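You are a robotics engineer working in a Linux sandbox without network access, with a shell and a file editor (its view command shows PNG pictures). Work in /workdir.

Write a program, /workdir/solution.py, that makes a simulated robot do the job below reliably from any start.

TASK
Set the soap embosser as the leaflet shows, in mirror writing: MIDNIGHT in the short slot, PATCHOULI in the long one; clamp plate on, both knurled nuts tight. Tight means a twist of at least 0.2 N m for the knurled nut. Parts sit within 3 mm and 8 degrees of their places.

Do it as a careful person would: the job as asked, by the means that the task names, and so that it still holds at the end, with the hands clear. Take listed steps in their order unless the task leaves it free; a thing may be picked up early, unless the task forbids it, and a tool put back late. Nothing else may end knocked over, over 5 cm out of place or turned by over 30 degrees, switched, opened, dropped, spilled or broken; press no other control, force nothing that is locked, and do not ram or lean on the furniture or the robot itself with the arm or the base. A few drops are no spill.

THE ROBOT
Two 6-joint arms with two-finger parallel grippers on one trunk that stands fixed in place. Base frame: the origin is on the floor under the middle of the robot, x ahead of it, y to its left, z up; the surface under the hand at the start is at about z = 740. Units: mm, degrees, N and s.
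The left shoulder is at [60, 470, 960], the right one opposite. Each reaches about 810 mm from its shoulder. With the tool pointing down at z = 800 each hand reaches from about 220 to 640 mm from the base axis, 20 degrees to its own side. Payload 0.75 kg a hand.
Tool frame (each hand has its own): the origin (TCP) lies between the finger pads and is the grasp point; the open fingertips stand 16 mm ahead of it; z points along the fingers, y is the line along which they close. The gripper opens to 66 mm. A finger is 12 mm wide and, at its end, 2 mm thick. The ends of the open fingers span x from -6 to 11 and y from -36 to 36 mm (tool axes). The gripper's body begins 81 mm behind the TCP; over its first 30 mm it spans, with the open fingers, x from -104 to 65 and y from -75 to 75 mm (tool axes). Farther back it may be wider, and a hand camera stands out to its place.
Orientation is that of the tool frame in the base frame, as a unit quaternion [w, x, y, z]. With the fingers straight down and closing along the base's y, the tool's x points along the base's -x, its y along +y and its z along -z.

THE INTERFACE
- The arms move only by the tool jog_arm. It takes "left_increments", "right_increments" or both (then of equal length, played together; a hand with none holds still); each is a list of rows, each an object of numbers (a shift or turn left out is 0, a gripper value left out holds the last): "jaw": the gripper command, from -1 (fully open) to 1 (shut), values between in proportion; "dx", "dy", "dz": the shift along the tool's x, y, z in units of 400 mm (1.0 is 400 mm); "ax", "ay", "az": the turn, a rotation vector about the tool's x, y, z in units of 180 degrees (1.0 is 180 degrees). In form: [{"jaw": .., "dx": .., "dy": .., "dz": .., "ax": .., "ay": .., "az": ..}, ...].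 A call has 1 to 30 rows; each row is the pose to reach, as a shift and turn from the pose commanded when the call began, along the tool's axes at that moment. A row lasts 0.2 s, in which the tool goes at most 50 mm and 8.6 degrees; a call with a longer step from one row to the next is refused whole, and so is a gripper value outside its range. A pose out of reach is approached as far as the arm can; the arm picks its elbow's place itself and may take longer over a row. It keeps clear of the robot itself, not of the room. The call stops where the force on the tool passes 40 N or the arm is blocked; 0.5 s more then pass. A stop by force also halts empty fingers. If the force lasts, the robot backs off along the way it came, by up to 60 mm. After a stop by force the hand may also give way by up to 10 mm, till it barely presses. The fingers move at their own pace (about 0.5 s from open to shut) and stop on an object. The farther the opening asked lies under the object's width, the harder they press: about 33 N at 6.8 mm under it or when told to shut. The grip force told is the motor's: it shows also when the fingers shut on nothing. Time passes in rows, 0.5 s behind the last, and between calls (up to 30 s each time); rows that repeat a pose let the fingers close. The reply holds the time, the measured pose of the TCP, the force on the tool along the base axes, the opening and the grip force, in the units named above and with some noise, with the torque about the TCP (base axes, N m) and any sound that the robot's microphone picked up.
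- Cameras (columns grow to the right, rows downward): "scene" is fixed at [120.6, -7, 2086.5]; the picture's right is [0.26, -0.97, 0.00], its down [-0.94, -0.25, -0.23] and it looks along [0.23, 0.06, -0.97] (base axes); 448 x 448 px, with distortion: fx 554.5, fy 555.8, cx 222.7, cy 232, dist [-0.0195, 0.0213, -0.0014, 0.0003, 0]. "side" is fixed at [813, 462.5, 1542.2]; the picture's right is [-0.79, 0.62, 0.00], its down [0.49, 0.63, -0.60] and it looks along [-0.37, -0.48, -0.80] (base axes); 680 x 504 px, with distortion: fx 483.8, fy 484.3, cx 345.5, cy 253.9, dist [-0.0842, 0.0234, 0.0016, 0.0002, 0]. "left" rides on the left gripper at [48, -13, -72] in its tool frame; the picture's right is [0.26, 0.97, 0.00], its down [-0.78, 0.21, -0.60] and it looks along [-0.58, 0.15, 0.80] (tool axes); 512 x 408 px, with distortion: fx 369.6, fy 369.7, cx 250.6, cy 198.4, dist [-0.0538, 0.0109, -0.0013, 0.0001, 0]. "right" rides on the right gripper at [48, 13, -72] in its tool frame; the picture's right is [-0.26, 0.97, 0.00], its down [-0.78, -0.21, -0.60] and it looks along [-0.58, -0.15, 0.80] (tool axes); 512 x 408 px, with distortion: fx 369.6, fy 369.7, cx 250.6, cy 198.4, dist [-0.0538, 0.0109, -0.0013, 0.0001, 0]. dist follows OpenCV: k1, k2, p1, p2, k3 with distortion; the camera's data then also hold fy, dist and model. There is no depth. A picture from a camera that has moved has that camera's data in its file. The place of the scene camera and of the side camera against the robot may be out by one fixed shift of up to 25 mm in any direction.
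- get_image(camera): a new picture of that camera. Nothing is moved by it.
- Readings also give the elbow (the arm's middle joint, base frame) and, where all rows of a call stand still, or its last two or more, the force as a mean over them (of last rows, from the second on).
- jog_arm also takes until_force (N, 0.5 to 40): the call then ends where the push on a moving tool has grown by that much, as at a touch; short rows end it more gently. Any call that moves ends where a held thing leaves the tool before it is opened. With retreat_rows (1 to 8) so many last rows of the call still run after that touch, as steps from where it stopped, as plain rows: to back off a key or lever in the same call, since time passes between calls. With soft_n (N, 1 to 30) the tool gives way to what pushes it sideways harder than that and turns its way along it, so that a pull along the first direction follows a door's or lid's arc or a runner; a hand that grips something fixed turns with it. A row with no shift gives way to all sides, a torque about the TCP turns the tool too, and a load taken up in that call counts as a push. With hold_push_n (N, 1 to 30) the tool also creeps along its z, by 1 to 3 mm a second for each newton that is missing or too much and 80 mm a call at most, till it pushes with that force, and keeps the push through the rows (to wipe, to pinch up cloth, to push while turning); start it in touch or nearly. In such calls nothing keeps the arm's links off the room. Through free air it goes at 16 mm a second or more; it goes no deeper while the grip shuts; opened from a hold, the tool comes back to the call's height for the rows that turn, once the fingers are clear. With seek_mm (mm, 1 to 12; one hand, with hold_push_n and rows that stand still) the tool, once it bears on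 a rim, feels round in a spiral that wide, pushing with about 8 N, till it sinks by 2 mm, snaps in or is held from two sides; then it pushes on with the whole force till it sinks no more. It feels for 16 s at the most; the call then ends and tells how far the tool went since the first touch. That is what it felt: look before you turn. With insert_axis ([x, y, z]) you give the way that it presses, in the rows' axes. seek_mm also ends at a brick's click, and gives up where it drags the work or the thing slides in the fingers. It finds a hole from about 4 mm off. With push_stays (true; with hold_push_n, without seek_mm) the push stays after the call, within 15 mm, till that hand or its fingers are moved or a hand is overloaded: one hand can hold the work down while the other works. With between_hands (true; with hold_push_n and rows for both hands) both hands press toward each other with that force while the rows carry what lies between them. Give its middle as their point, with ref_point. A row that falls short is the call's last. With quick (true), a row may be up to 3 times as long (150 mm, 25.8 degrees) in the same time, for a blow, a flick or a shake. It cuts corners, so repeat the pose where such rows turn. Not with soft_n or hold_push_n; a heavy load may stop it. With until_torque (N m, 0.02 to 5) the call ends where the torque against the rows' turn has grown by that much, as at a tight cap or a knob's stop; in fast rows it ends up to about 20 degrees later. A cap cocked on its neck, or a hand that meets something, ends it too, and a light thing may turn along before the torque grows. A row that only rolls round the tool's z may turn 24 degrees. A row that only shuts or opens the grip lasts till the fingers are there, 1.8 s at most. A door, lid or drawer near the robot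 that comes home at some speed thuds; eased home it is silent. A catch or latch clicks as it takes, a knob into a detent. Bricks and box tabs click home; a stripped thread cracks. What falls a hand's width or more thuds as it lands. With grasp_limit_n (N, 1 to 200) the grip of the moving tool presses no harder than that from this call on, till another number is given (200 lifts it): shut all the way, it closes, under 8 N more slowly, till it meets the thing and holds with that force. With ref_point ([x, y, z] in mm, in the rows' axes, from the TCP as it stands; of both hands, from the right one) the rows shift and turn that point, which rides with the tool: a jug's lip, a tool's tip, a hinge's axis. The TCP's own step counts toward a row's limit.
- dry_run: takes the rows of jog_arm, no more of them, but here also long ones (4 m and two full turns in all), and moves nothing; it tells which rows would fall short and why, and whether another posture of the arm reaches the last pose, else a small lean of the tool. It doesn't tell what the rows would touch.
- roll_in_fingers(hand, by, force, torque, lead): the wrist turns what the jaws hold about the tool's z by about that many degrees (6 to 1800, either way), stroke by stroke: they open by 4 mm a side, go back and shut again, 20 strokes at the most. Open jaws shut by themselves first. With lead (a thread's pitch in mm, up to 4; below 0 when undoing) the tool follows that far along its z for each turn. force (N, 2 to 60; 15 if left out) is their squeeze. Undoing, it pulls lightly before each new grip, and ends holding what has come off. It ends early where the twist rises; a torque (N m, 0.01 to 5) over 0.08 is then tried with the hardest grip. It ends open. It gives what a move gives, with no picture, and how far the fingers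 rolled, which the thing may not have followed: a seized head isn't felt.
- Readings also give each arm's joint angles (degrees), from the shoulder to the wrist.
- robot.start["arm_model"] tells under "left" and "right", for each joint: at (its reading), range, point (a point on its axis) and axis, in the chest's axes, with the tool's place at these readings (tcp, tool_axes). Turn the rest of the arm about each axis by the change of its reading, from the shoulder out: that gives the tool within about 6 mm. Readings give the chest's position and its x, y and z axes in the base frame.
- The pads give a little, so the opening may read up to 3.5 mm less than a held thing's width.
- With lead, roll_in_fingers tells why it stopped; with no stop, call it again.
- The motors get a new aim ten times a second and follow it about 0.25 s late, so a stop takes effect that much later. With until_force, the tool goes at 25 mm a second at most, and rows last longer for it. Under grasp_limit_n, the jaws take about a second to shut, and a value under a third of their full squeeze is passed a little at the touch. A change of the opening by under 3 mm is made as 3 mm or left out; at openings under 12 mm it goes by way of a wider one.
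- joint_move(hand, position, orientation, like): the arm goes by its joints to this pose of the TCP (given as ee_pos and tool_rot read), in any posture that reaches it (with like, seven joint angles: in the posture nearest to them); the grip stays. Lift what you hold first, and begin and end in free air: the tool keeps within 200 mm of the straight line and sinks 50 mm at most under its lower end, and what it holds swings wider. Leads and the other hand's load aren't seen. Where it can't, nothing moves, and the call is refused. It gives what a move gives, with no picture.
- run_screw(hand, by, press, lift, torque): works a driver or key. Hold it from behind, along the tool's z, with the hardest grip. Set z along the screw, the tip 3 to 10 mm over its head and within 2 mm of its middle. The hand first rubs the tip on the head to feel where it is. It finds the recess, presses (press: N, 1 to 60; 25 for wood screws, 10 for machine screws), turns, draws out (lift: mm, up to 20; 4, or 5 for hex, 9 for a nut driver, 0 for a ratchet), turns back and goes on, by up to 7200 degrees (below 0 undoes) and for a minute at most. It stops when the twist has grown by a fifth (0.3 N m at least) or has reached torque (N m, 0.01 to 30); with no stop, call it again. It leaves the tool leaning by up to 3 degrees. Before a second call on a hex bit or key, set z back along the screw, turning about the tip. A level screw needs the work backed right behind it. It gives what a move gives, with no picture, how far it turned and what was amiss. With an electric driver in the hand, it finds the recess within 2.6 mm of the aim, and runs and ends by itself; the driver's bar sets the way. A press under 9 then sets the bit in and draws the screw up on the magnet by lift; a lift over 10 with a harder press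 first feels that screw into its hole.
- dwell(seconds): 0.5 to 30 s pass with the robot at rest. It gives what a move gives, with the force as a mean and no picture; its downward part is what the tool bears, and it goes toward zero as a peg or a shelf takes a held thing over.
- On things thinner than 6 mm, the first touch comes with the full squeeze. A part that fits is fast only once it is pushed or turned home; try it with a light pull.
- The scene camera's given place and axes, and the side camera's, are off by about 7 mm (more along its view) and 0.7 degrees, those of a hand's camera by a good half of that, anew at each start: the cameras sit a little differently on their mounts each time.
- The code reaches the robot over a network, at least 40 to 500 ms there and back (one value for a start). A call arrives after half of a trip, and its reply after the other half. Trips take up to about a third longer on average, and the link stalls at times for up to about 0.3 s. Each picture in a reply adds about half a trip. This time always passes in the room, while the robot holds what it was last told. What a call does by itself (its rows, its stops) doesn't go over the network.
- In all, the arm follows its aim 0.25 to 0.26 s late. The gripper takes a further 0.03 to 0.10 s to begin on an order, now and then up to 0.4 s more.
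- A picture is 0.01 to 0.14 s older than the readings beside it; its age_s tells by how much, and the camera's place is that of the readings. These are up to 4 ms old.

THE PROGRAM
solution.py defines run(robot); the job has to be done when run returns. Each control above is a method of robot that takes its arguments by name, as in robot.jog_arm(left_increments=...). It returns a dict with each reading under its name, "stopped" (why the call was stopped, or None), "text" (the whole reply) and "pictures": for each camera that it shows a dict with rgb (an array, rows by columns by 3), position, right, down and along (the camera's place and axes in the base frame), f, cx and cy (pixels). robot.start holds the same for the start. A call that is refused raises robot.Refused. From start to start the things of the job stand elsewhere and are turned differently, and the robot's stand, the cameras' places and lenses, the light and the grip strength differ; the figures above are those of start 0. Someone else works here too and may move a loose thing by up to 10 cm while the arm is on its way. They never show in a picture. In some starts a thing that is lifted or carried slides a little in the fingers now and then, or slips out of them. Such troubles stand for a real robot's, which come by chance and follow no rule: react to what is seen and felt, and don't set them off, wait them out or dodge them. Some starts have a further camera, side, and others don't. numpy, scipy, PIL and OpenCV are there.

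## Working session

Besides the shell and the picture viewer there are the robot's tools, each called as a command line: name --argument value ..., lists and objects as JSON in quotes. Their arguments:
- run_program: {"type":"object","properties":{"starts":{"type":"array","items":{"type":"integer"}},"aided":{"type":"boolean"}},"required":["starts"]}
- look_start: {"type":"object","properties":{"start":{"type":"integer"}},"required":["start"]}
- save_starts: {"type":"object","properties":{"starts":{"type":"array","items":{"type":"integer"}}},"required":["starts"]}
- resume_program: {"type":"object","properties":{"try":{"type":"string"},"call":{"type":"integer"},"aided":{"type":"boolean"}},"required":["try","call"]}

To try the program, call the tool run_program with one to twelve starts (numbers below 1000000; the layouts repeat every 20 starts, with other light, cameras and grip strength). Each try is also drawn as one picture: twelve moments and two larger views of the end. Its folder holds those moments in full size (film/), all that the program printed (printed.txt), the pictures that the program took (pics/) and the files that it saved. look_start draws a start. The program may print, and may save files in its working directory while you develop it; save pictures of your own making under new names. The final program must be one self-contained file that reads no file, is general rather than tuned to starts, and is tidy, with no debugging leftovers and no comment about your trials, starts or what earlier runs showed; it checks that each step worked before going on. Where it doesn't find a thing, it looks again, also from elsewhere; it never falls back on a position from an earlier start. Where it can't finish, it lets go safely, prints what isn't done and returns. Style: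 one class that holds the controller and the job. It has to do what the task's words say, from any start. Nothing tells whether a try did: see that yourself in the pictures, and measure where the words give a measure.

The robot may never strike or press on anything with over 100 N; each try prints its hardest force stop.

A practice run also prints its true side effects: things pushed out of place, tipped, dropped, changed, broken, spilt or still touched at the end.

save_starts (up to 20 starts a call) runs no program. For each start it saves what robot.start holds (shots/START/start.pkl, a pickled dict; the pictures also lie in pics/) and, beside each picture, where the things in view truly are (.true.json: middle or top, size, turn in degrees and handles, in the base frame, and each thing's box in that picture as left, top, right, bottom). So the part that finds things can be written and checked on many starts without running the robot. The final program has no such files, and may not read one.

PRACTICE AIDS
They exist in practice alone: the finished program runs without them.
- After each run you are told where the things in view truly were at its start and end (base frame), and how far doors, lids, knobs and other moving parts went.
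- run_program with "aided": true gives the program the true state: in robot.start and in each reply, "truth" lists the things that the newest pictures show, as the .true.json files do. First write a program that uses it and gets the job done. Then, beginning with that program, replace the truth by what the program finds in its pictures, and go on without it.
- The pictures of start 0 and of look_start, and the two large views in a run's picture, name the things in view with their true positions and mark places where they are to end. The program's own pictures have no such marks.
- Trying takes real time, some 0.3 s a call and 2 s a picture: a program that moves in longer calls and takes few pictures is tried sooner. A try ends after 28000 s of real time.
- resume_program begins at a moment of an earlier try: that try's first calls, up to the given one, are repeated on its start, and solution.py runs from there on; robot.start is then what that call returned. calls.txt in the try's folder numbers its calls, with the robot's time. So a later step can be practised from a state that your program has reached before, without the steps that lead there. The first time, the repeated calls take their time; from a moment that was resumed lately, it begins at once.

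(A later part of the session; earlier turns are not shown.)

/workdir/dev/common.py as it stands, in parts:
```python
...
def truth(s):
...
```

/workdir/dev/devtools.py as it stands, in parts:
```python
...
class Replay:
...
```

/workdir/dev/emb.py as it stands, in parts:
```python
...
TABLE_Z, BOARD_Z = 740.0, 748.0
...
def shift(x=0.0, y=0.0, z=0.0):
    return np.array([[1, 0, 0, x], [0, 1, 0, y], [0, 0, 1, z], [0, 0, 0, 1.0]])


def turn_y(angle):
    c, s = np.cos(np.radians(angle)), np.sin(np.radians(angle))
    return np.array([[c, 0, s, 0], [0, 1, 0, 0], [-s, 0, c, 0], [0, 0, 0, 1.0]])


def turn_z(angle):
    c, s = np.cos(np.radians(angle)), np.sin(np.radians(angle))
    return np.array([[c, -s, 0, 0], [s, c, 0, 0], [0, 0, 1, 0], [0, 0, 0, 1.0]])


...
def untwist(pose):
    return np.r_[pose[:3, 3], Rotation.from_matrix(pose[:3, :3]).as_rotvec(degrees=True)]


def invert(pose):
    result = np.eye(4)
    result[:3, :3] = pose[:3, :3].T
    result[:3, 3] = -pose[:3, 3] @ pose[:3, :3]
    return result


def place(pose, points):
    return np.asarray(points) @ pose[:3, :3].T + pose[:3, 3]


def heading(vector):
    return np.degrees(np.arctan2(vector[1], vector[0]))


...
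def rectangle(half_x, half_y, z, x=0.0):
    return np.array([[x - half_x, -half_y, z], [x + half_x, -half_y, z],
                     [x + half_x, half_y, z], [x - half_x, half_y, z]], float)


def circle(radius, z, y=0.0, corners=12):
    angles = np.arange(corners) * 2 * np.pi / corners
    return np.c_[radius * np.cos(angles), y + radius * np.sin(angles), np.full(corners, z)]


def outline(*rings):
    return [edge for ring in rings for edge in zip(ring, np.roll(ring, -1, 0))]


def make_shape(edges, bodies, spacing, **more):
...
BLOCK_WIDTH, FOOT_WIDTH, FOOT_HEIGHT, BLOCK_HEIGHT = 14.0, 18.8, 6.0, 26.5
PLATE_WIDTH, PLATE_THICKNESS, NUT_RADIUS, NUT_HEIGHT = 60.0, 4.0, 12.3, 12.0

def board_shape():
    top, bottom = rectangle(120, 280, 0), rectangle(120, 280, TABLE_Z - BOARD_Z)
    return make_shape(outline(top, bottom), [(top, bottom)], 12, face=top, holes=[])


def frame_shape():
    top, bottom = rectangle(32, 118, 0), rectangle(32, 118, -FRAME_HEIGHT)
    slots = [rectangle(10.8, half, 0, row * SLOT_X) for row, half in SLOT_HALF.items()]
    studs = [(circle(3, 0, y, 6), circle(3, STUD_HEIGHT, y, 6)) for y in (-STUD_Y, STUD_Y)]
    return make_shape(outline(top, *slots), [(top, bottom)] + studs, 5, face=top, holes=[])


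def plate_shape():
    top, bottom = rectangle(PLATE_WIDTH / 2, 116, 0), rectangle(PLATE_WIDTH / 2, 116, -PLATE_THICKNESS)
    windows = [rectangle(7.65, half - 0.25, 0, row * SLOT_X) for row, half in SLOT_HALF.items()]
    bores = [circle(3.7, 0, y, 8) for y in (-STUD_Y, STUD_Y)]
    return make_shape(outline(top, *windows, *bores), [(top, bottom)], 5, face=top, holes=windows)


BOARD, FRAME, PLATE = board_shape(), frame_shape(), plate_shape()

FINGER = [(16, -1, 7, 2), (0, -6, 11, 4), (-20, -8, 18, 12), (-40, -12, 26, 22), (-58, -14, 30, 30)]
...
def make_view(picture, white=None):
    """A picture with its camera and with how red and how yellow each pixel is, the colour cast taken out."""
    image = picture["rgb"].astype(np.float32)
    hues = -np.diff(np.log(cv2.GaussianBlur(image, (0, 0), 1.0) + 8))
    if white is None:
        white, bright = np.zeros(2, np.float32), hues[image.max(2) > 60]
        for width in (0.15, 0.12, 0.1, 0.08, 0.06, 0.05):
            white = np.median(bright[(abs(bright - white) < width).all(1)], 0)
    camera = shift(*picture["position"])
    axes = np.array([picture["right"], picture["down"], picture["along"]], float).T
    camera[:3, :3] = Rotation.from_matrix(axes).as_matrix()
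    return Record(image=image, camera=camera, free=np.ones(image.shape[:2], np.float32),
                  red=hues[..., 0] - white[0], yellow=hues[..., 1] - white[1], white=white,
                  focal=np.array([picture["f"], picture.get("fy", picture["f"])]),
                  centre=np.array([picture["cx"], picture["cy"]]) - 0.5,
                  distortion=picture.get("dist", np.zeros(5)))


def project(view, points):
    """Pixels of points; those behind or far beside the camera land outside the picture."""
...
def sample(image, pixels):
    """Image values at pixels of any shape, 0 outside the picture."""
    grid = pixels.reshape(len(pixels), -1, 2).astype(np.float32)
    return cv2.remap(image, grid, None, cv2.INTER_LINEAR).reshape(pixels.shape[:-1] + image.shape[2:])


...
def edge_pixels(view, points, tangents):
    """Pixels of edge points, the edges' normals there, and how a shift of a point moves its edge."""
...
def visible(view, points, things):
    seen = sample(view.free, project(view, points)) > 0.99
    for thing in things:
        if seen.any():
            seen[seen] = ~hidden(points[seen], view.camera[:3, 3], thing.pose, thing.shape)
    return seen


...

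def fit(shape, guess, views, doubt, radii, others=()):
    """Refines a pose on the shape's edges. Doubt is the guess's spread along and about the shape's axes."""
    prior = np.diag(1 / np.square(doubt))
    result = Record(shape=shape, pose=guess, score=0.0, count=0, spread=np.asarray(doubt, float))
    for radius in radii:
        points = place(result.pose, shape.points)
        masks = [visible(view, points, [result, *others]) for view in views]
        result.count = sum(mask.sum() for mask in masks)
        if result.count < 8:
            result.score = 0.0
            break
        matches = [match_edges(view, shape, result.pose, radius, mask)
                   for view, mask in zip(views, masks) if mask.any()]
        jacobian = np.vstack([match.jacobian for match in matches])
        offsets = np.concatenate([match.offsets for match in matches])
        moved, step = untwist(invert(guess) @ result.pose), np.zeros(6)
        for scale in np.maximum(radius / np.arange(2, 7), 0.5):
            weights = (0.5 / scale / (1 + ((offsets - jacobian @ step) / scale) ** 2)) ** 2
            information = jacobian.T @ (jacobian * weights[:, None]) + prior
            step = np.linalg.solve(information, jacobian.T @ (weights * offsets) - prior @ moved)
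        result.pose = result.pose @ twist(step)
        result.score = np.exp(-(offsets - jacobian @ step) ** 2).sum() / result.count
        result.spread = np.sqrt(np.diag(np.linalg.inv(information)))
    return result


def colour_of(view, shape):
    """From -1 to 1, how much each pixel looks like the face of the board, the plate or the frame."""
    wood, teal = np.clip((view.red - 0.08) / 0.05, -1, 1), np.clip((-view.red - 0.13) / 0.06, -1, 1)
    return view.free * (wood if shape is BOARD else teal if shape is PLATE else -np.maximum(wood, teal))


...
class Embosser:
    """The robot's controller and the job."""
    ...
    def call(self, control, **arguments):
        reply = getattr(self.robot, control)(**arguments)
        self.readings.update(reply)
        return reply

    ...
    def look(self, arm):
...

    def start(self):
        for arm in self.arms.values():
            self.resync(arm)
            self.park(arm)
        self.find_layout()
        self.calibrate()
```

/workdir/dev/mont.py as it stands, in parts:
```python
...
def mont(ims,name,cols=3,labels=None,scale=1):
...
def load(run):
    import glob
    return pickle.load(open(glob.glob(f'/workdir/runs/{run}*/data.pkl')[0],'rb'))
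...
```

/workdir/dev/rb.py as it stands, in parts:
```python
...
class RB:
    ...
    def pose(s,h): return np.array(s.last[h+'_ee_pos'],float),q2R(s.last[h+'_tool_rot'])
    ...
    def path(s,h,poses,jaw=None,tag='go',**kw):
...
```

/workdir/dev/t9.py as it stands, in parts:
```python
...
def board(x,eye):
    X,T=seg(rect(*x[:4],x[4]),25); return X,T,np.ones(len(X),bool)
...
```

```bash
cd /workdir; cat > dev/dv.py <<'E'
import sys; sys.path.insert(0,'/workdir/dev')
import emb,time,pickle; from emb import *; from devtools import *; from common import truth; from mont import mont
def job(run,n=28):
    "the job after its calibration, rebuilt from a recorded try"
    r=Replay(run); j=Embosser(r); c=pickle.load(open(r.dir+'/cal.pkl','rb'))
    for k,a in j.arms.items(): a.calibration=c['cal'][k]
    j.board,j.frame,j.plate=[Record(shape=s,pose=p) for s,p in zip((BOARD,FRAME,PLATE),c['poses'])]
    r.get_image(camera='scene'); j.views=[]
    for i in [i for i,l in enumerate(r.log) if l['name']=='get_image'][1:n+1]:
        j.call('jog_arm'); j.views.append(j.look(j.arms[r.log[i]['kw']['camera']]))
    j.s=int(r.dir.split('start')[1].split('_')[0])%20
    return j
def true_things(j):
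    T=truth(j.s); pl=[t for t in T if 'plate' in t['name']][0]
    F=j.plate.pose@invert(shift(pl['centre'][0],pl['centre'][1],764))
    return [Record(name=t['name'].split()[1].upper(),p=place(F,t['centre']),yaw=t['yaw']+heading(F[:,0]),tilt=t['tilt']) for t in T if t is not pl]
def draw(v,things=(),z=1,box=None,mask=True,hide=True):
    im=v.image[...,::-1].copy()
    if mask: im[v.free<.5]=im[v.free<.5]*.8+[50,0,0]
    x0,y0,x1,y1=box or (0,0,im.shape[1],im.shape[0])
    im=cv2.warpAffine(im,np.array([[z,0,(-x0+.5)*z-.5],[0,z,(-y0+.5)*z-.5]],float),(int((x1-x0)*z),int((y1-y0)*z)),flags=cv2.INTER_CUBIC).clip(0,255).astype(np.uint8)
    for t in things:
        P=place(t.pose,t.shape.points); P=P[visible(v,P,[t] if hide else [])]
        if len(P):
            for p in (project(v,P)-[x0,y0]+.5)*z-.5: cv2.circle(im,tuple(int(round(a*8)) for a in p),6 if z<3 else 10,(0,0,255),-1,cv2.LINE_AA,3)
    return im
def crop(v,X,things=(),r=22,size=220,**kw):
    c=project(v,np.array(X,float)); h=r*370/np.linalg.norm(v.camera[:3,3]-X)
    return draw(v,things,size/2/h,(c[0]-h,c[1]-h,c[0]+h,c[1]+h),**kw)[:size-1,:size-1]
E
python3 - <<'E'
import sys; sys.path.insert(0,'dev')
from dv import *
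j=job('005_start8')
mont([draw(v,[j.board,j.frame,j.plate])[::-1,::-1] for v in j.views[4:20]],'v/a.png',4,None,.95)
E
```

```text
(no output)
```

View /workdir/v/a.png

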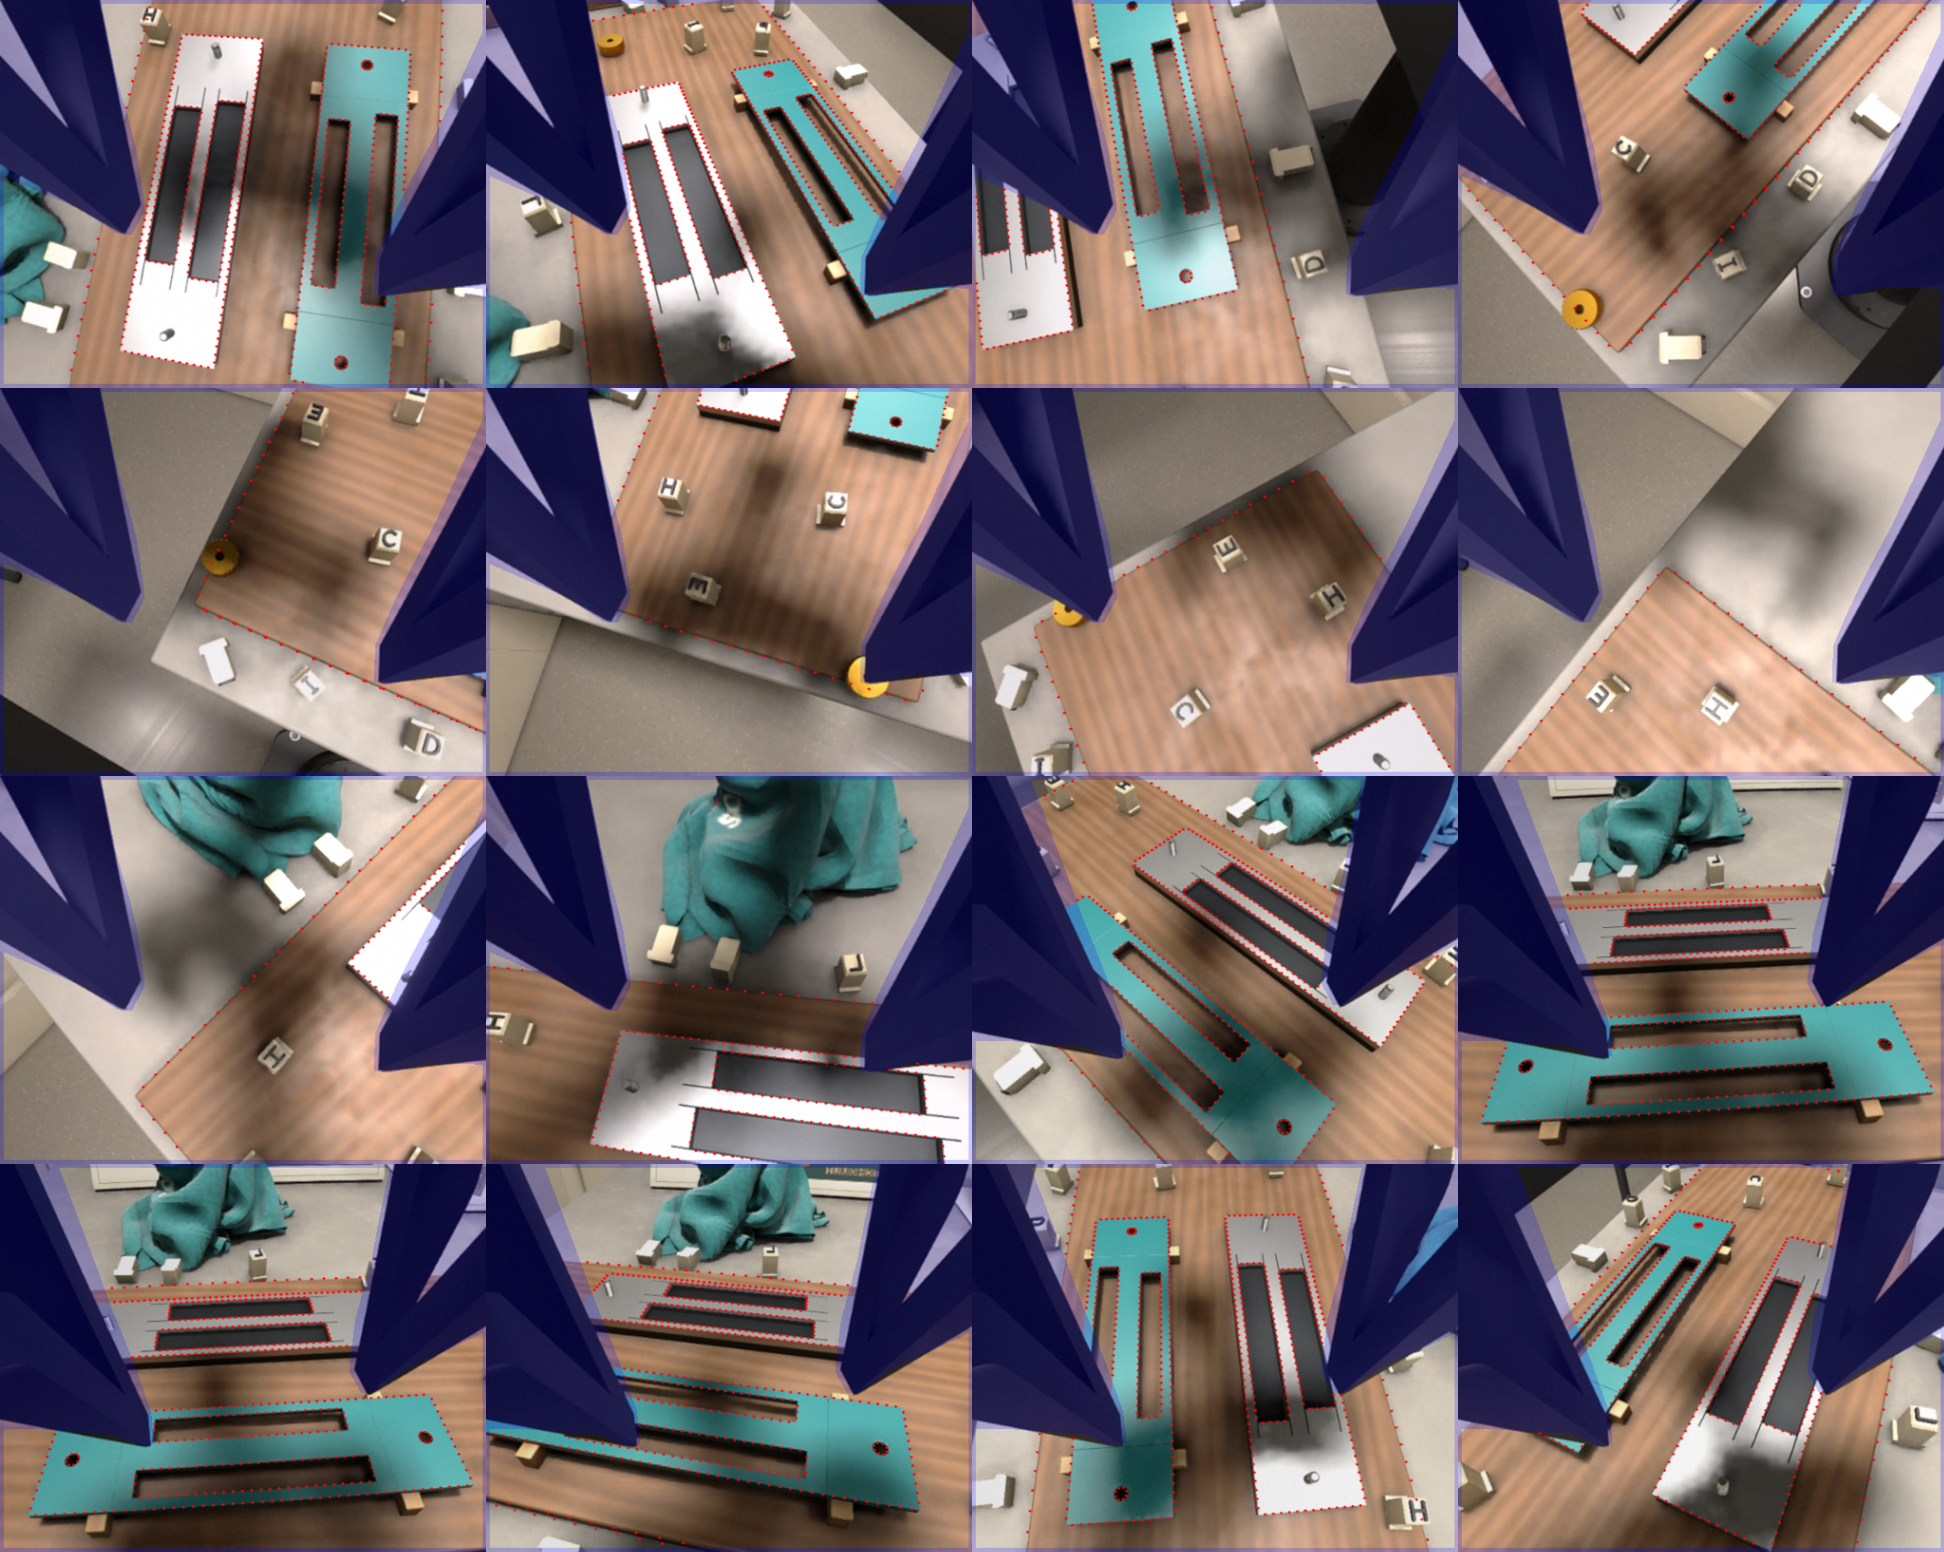

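```bash
cd /workdir; cat > t.py <<'E'
import sys; sys.path.insert(0,'dev')
from dv import *
ims=[]
for run in sys.argv[1:]:
    j=job(run)
    x,y=np.meshgrid(np.arange(-200,220,2.),np.arange(-350,350,2.),indexing='ij')
    z=np.where((abs(x)<120)&(abs(y)<280),0,-8)+7
    P=place(j.board.pose,np.dstack([x,y,z])); S=[];W=[]
    for v in j.views:
        k=v.yellow-.85*v.red
        k=np.where(v.red<-.08,0,k)
        p=project(v,P); S.append(sample(k.clip(-.03,.2),p)); W.append(sample(v.free,p)*(np.linalg.norm(P-v.camera[:3,3],axis=-1)<420))
    S=np.array(S);W=np.array(W); m=(S*W).sum(0)/(W.sum(0)+.3)
    im=cv2.cvtColor((m*1400+30).clip(0,255).astype(np.uint8),cv2.COLOR_GRAY2BGR); im[W.sum(0)<2.5,0]=120
    im=cv2.resize(im,None,fx=1.8,fy=1.8)
    for t in true_things(j):
        q=place(invert(j.board.pose),t.p); cv2.circle(im,(int((q[1]+350)*.9),int((q[0]+200)*.9)),16,(0,0,255) if t.tilt>5 else (0,160,0),1)
    ims.append(im[::-1,::-1].copy())
mont(ims,'v/a.png',3,sys.argv[1:])
E
python3 t.py 005_start{0,1,2,3,4,7,8,9,13,14,16,19}
```

```text
(no output)
```

View /workdir/v/a.png

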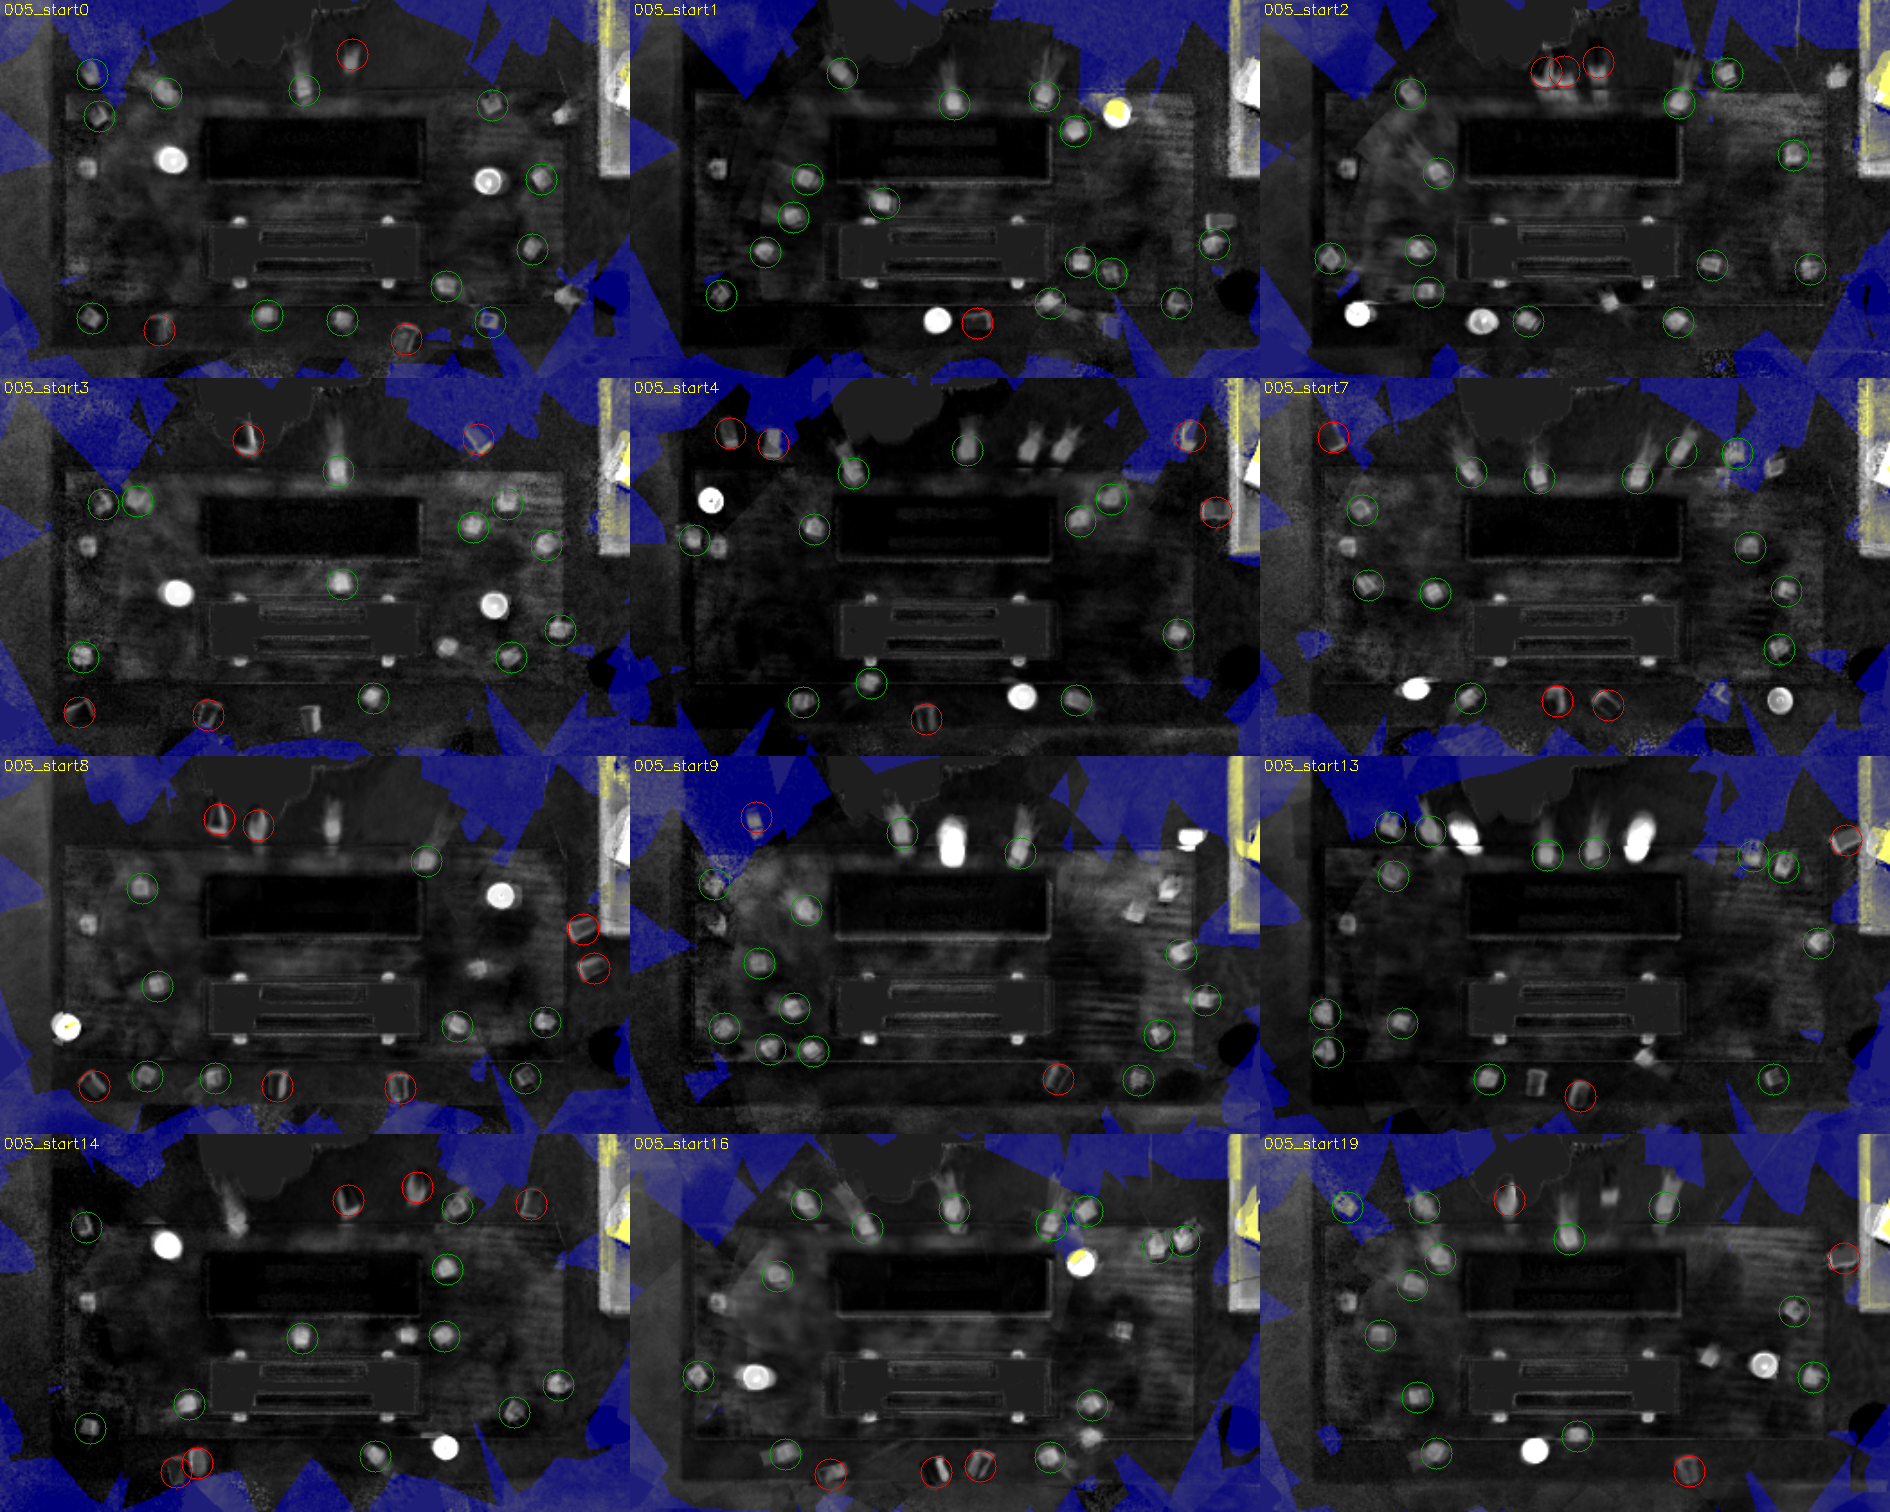

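```bash
cd /workdir; cat > t.py <<'E'
import sys; sys.path.insert(0,'dev')
from dv import *
ims=[];lab=[]
for run in sys.argv[1:]:
    j=job(run)
    x,y=np.meshgrid(np.arange(-200,220,2.),np.arange(-300,350,2.),indexing='ij')
    z=np.where((abs(x)<120)&(abs(y)<280),0,-8)+7
    P=place(j.board.pose,np.dstack([x,y,z])); S=[];W=[]
    for v in j.views:
        p=project(v,P); S.append(sample((v.yellow>.6).astype(np.float32),p)); W.append(sample(v.free,p))
    S=np.array(S);W=np.array(W); m=cv2.GaussianBlur((S*W).sum(0)/(W.sum(0)+.3),(0,0),4)
    for k in range(2):
        i=np.unravel_index(m.argmax(),m.shape); X=P[i]; m[np.linalg.norm(P-X,axis=-1)<30]=0
        vs=[v for v in j.views if sample(v.free,project(v,X+12*np.array([[1,1,0],[1,-1,0],[-1,1,0],[-1,-1,0]]))).min()>.99]
        vs.sort(key=lambda v:(v.camera[2,3]-X[2])/np.linalg.norm(v.camera[:3,3]-X))
        for v in ([vs[0],vs[len(vs)//2],vs[-1]] if vs else j.views[:3]): ims.append(crop(v,X,r=26,size=200)[::-1,::-1]); lab.append(f'{j.s} {x[i]:.0f},{y[i]:.0f}')
mont(ims,'v/a.png',6,lab)
E
python3 t.py 005_start{0,7,9,13,14}
```

```text
(no output)
```

View /workdir/v/a.png

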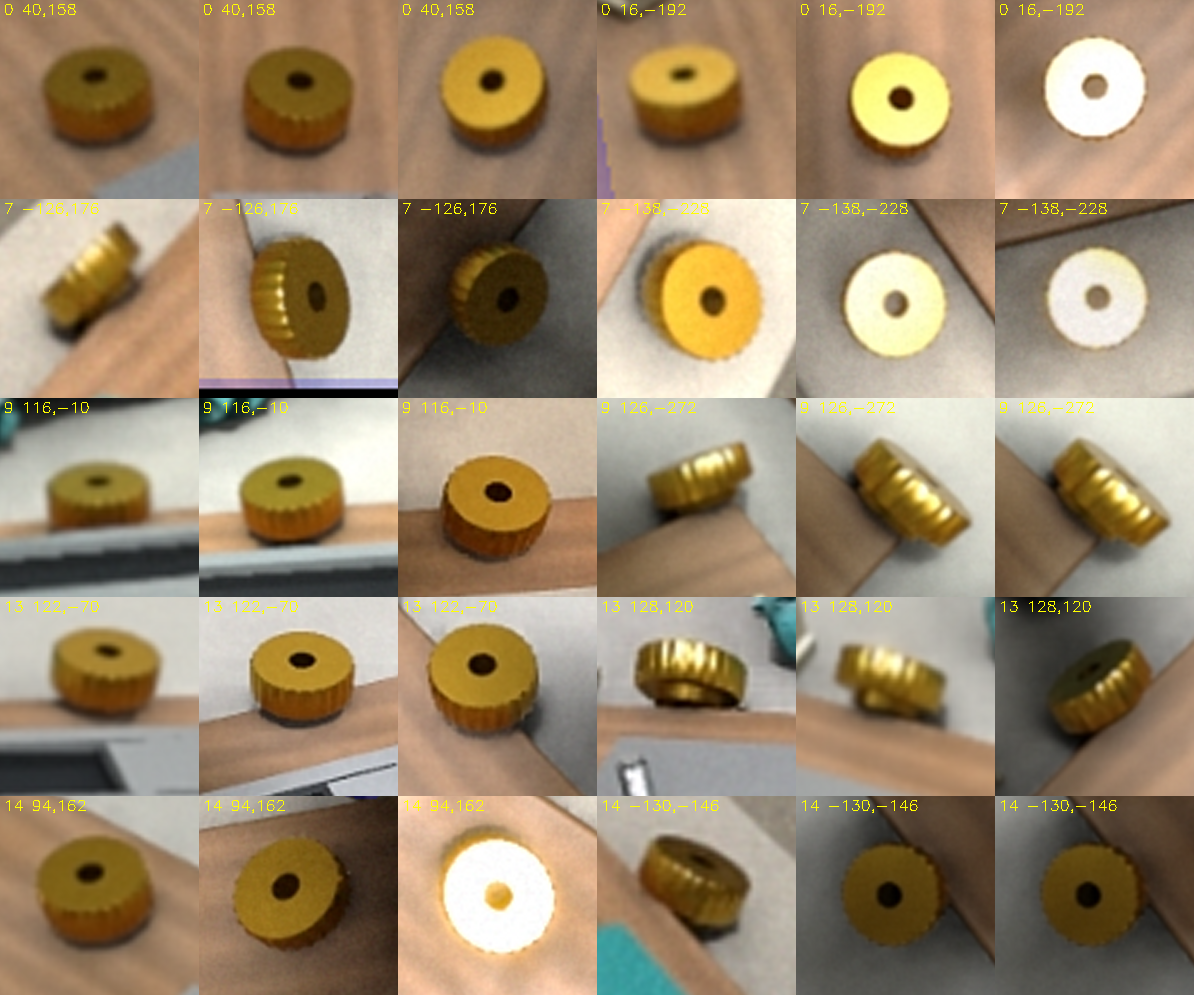

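```bash
cd /workdir; python3 - <<'E'
s=open('dev/emb.py').read()
s=s.replace('''BOARD, FRAME, PLATE = board_shape(), frame_shape(), plate_shape()
''','''def block_shape():
    """A letter block about its middle: x runs along the word, y up the letter, z towards the letter."""
    body, foot, top = BLOCK_WIDTH / 2, FOOT_WIDTH / 2, BLOCK_HEIGHT / 2
    sole, instep = rectangle(body, foot, 0.4 - top), rectangle(body, foot, FOOT_HEIGHT - top)
    ankle, shoulder = rectangle(body, body, FOOT_HEIGHT - top), rectangle(body, body, top - 1.3)
    crown = rectangle(body - 1.3, body - 1.3, top)
    edges = outline(sole, shoulder, crown) + outline(instep, ankle)[::2] + [*zip(sole, instep), *zip(ankle, shoulder)]
    attitudes = [turn_z(yaw) for yaw in range(0, 180, 10)]
    attitudes += [turn_z(yaw) @ turn_y(tilt) @ turn_z(roll) for yaw in range(0, 360, 10)
                  for tilt, roll in ((90, 0), (97, 90))]
    return make_shape(edges, [(sole, instep), (ankle, shoulder, crown)], 3.5, attitudes=attitudes)


def nut_shape():
    """A knurled nut about the middle of its head, the collar below."""
    top, bottom = circle(NUT_RADIUS, NUT_HEAD / 2, corners=28), circle(NUT_RADIUS, -NUT_HEAD / 2, corners=28)
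    neck, sole = [circle(7.5, z, corners=14) for z in (-NUT_HEAD / 2, NUT_HEAD / 2 - NUT_HEIGHT)]
    attitudes = [np.eye(4), turn_y(180)] + [turn_z(yaw) @ turn_y(tilt) for yaw in range(0, 360, 20)
                                            for tilt in (15, 30, 45, 60, 90, 150)]
    return make_shape(outline(top, bottom, sole, circle(3, NUT_HEAD / 2, corners=10)),
                      [(top, bottom), (neck, sole)], 3.5, attitudes=attitudes)


BOARD, FRAME, PLATE, BLOCK, NUT = board_shape(), frame_shape(), plate_shape(), block_shape(), nut_shape()
''')
s=s.replace("PLATE_WIDTH, PLATE_THICKNESS, NUT_RADIUS, NUT_HEIGHT = 60.0, 4.0, 12.3, 12.0","PLATE_WIDTH, PLATE_THICKNESS = 60.0, 4.0\nNUT_RADIUS, NUT_HEAD, NUT_HEIGHT = 12.6, 9.0, 13.0")
s=s.replace('''def fit(shape, guess, views, doubt, radii, others=()):
    """Refines a pose on the shape's edges. Doubt is the guess's spread along and about the shape's axes."""
    prior = np.diag(1 / np.square(doubt))
''','''def fit(shape, guess, views, doubt, radii, others=(), axes=np.eye(4)):
    """Refines a pose on the shape's edges. Doubt is the guess's spread along and about the given axes."""
    root = np.kron(np.eye(2), axes[:3, :3].T @ guess[:3, :3]) / np.reshape(doubt, (6, 1))
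    prior = root.T @ root
''')
s=s.replace('''def colour_of(view, shape):''','''def edge_field(view):
    """How strong an edge each pixel lies on, as a vector of twice the edge's angle."""
    if view.field is None:
        smooth = cv2.GaussianBlur(view.image, (0, 0), 0.8)
        dx, dy = cv2.Sobel(smooth, -1, 1, 0, scale=0.25), cv2.Sobel(smooth, -1, 0, 1, scale=0.25)
        field = np.dstack([(dx * dx - dy * dy).sum(2), (2 * dx * dy).sum(2)])
        power = np.linalg.norm(field, axis=2) + 1e-6
        contrast = np.sqrt(power) / (np.linalg.norm(smooth, axis=2) + 25)
        strength = contrast ** 2 / (contrast ** 2 + 0.12 ** 2)
        view.field = cv2.GaussianBlur(field * (view.free * strength / power)[..., None], (0, 0), 0.8)
    return view.field


def search_edges(shape, poses, offsets, views, others, keep):
    """Tries each pose at each offset and gives the few whose edges agree best with the pictures."""
    results = []
    for pose in poses:
        points, tangents = place(pose, shape.points), shape.tangents @ pose[:3, :3].T
        total, count = np.zeros(len(offsets)), 10
        for view in views:
            seen = visible(view, points, [Record(pose=pose, shape=shape), *others])
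            if seen.any():
                pixels, normals, _ = edge_pixels(view, points[seen], tangents[seen])
                moves = project(view, pose[:3, 3] + offsets) - project(view, pose[:3, 3])
                nx, ny = normals.T
                field = sample(edge_field(view), pixels + moves[:, None]).reshape(len(offsets), -1)
                total += field @ np.c_[nx * nx - ny * ny, 2 * nx * ny].ravel()
                count += len(pixels)
        results.append((total.max() / count, shift(*offsets[total.argmax()]) @ pose))
    chosen = []
    for _, pose in sorted(results, key=lambda result: -result[0]):
        gaps = [untwist(invert(other) @ pose) for other in chosen]
        if all(np.linalg.norm(gap[:3]) > 3 or np.linalg.norm(gap[3:]) > 18 for gap in gaps):
            chosen.append(pose)
        if len(chosen) == keep:
            break
    return chosen


def grid(xs, ys, zs=(0,)):
    return np.stack(np.meshgrid(xs, ys, zs, indexing="ij"), -1).reshape(-1, 3).astype(float)


def colour_of(view, shape):''')
s=s.replace("    return Record(image=image, camera=camera, free=np.ones(image.shape[:2], np.float32),\n","    return Record(image=image, camera=camera, free=np.ones(image.shape[:2], np.float32), field=None,\n")
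s=s.replace('''    def start(self):''','''    def floor(self, points):
        """The height of the table, board, frame or plate at these points."""
        heights = np.full(np.shape(points)[:-1], TABLE_Z)
        for thing in (self.board, self.frame, self.plate):
            over = (abs(place(invert(thing.pose), points)[..., :2]) < thing.shape.face[2, :2]).all(-1)
            heights = np.where(over, np.maximum(heights, thing.pose[2, 3]), heights)
        return heights

    def views_of(self, point, views, most=5):
        """The views that show most around a point, from directions as different as can be."""
        around = point + grid((-9, 9), (-9, 9), (-6, 12))
        rated = []
        for view in views:
            ray = view.camera[:3, 3] - point
            share = visible(view, around, [self.frame, self.plate]).mean()
            if share > 0.55 and np.linalg.norm(ray) < 450:
                rated.append([share ** 2 / np.linalg.norm(ray) ** 2, ray / np.linalg.norm(ray), view])
        chosen = []
        while rated and len(chosen) < most:
            rated.sort(key=lambda entry: entry[0])
            _, ray, view = rated.pop()
            chosen.append(view)
            for entry in rated:
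                entry[0] *= min(1, 0.2 + 2 * np.linalg.norm(entry[1] - ray))
        return chosen

    def find_at(self, shape, point, views, others, reach=9):
        """The best pose of a block or nut that rests somewhere near a point."""
        views = self.views_of(point, views)
        others = [thing for thing in others if np.linalg.norm(thing.pose[:3, 3] - point) < thing.shape.radius + 50]
        floors = np.unique(self.floor(point + grid((-7, 7), (-7, 7))))
        poses = [shift(*point[:2], floor - place(attitude, shape.corners)[:, 2].min()) @ attitude
                 for floor in floors for attitude in shape.attitudes]
        steps = np.arange(-reach, reach + 0.1, 1.5)
        guesses = search_edges(shape, poses, grid(steps, steps), views[:4], others, 5)
        fits = [fit(shape, guess, views, [2, 2, 1, 3, 3, 6], (3, 2, 2), others) for guess in guesses]
        best = max(fits, key=lambda found: found.score)
        best.fits, best.views = fits, views
        return best

    def spots(self, views):
        """Places where something stands out from the board or the table, the most striking first."""
        points = place(self.board.pose, grid(np.arange(-200, 201, 2), np.arange(-340, 341, 2))).reshape(201, -1, 3)
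        points[..., 2] = self.floor(points) + 8
        total, count = np.zeros(points.shape[:2] + (2,)), np.full(points.shape[:2], 0.5)
        for view in views:
            light = np.log(cv2.GaussianBlur(view.image[..., 2], (0, 0), 1.5) + 8)
            bright = cv2.morphologyEx(light, cv2.MORPH_TOPHAT, np.ones((41, 41), np.uint8))
            beige = (view.yellow - 0.85 * view.red).clip(0, 0.15) + 0.3 * bright.clip(0, 0.4)
            cues = np.dstack([beige * (view.red > -0.06), view.yellow > 0.5]).astype(np.float32)
            pixels = project(view, points)
            seen = sample(view.free, pixels) * (np.linalg.norm(points - view.camera[:3, 3], axis=-1) < 420)
            total += sample(cues, pixels) * seen[..., None]
            count += seen
        beige, brass = np.moveaxis(total / count[..., None], -1, 0)
        found = []
        for shape, cue, size, least in ((NUT, brass, 4, 0.1), (BLOCK, beige, 2.2, 0.008)):
            peaks = cv2.GaussianBlur(cue, (0, 0), size) - cv2.GaussianBlur(cue, (0, 0), 3 * size)
            where = (peaks == ndimage.maximum_filter(peaks, 7)) & (peaks > least)
            found += [(shape, point, peak) for peak, point in sorted(zip(peaks[where], points[where].tolist()), reverse=True)]
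        return found

    def start(self):''')
open('dev/emb.py','w').write(s)
E
cat > t.py <<'E'
import sys; sys.path.insert(0,'dev')
from dv import *
for run in sys.argv[1:]:
    j=job(run); T=true_things(j); t0=time.time(); S=j.spots(j.views); t1=time.time()
    out=[]; B=[(np.array(p),k) for sh,p,k in S if sh is BLOCK]
    print(run,'spots',len(B),len(S)-len(B),round(t1-t0,1),'nut',[round(k,2) for sh,p,k in S if sh is NUT])
    o=[]
    for t in T:
        i=min(range(len(B)),key=lambda i:np.linalg.norm((B[i][0]-t.p)[:2])); o.append(f"{t.name}{'L' if t.tilt>5 else ''}:{np.linalg.norm((B[i][0]-t.p)[:2]):.0f}/{B[i][1]*1000:.0f}#{i}")
    print('  ',*o)
E
python3 t.py 005_start{0,1,2,3,4,7,8,9,13,14,16,19}
```

```text
005_start0 spots 126 3 0.2 nut [np.float64(0.47), np.float64(0.35), np.float64(0.25)]
   M:3/56#10 I:6/31#32 D:2/35#24 N:1/63#6 IL:7/40#19 G:2/61#8 HL:5/35#26 T:4/50#13 P:3/38#21 AL:5/44#15 T:2/66#3 C:4/44#17 H:3/37#23 O:5/40#18 U:4/38#20
005_start1 spots 132 3 0.2 nut [np.float64(0.53), np.float64(0.42), np.float64(0.4)]
   M:1/46#16 IL:6/34#31 D:1/64#5 N:5/46#15 I:2/50#12 G:5/39#25 H:7/44#19 T:5/51#9 P:6/41#24 A:6/50#11 T:3/44#18 C:2/50#10 H:10/32#33 O:2/68#4 U:2/59#8
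005_start2 spots 132 3 0.2 nut [np.float64(0.47), np.float64(0.35), np.float64(0.31)]
   ML:6/25#42 I:3/62#6 D:8/51#14 N:3/82#0 I:6/51#13 G:7/42#20 H:3/56#11 T:1/58#7 P:2/64#2 AL:10/14#87 T:7/41#21 CL:5/34#31 H:6/44#17 O:7/44#18 U:4/48#15
005_start3 spots 132 3 0.2 nut [np.float64(0.5), np.float64(0.35), np.float64(0.29)]
   M:1/57#14 I:6/55#16 D:7/67#8 N:2/75#4 IL:9/48#21 G:3/85#2 H:5/41#24 T:1/72#5 P:5/61#12 A:3/64#10 T:3/70#7 CL:9/65#9 HL:5/45#22 O:1/77#3 UL:2/56#15
005_start4 spots 126 3 0.2 nut [np.float64(0.48), np.float64(0.42), np.float64(0.31)]
   M:5/50#10 IL:8/59#4 D:5/19#74 N:6/20#65 I:7/26#43 G:2/49#12 HL:11/28#38 T:3/75#1 PL:8/54#8 AL:4/36#20 T:4/39#19 C:3/48#13 H:2/57#5 O:8/27#41 UL:5/57#6
005_start7 spots 131 3 0.2 nut [np.float64(0.48), np.float64(0.26), np.float64(0.17)]
   M:6/34#32 I:7/44#19 D:6/41#22 NL:8/35#31 I:4/64#4 G:6/40#26 H:4/57#11 T:1/64#5 P:8/38#27 AL:4/42#21 T:1/76#1 C:4/58#9 H:4/58#10 OL:5/34#35 U:3/45#16
005_start8 spots 130 3 0.2 nut [np.float64(0.52), np.float64(0.46), np.float64(0.27)]
   ML:6/48#18 IL:5/53#13 D:9/38#22 N:2/65#6 I:2/37#23 GL:7/55#10 H:6/51#15 T:2/33#32 P:5/59#9 AL:12/48#17 TL:7/26#40 C:5/47#19 H:6/55#12 OL:7/39#21 UL:5/55#11
005_start9 spots 127 3 0.3 nut [np.float64(0.57), np.float64(0.4), np.float64(0.24)]
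   M:10/44#22 I:1/49#14 D:9/47#18 N:2/68#5 IL:9/32#25 G:1/54#10 HL:10/44#19 T:5/48#16 P:0/65#7 A:2/49#13 T:5/39#24 C:5/31#30 H:4/50#12 O:14/56#9 U:5/48#17
005_start13 spots 121 3 0.3 nut [np.float64(0.58), np.float64(0.51), np.float64(0.23)]
   M:2/73#2 I:3/74#1 D:8/36#23 N:6/31#31 I:5/43#18 G:3/65#4 H:6/47#17 T:2/31#32 P:2/54#10 A:5/51#14 TL:6/54#11 C:4/33#28 H:2/57#7 OL:6/35#24 U:7/58#6
005_start14 spots 127 3 0.2 nut [np.float64(0.52), np.float64(0.51), np.float64(0.26)]
   M:5/32#33 IL:6/38#24 D:7/30#40 N:7/53#16 I:2/64#9 GL:7/46#18 HL:10/34#29 T:1/60#10 P:0/56#15 A:3/64#7 T:4/69#3 C:1/67#5 H:1/72#2 OL:3/59#12 UL:6/40#22
005_start16 spots 132 3 0.2 nut [np.float64(0.54), np.float64(0.43), np.float64(0.33)]
   M:8/41#20 IL:8/43#17 D:8/34#26 N:2/68#4 I:8/27#46 G:4/46#15 H:6/59#10 T:3/90#1 P:7/37#23 A:0/68#5 T:8/49#14 C:7/33#28 HL:2/45#16 OL:9/43#18 U:4/61#8
005_start19 spots 124 3 0.2 nut [np.float64(0.55), np.float64(0.36), np.float64(0.29)]
   M:2/64#5 I:2/35#26 D:4/51#11 NL:7/50#13 I:2/59#8 G:3/50#12 HL:8/69#3 T:7/27#38 P:3/67#4 A:9/34#27 TL:5/49#15 C:7/48#16 H:2/32#31 O:2/60#7 U:10/30#33
```

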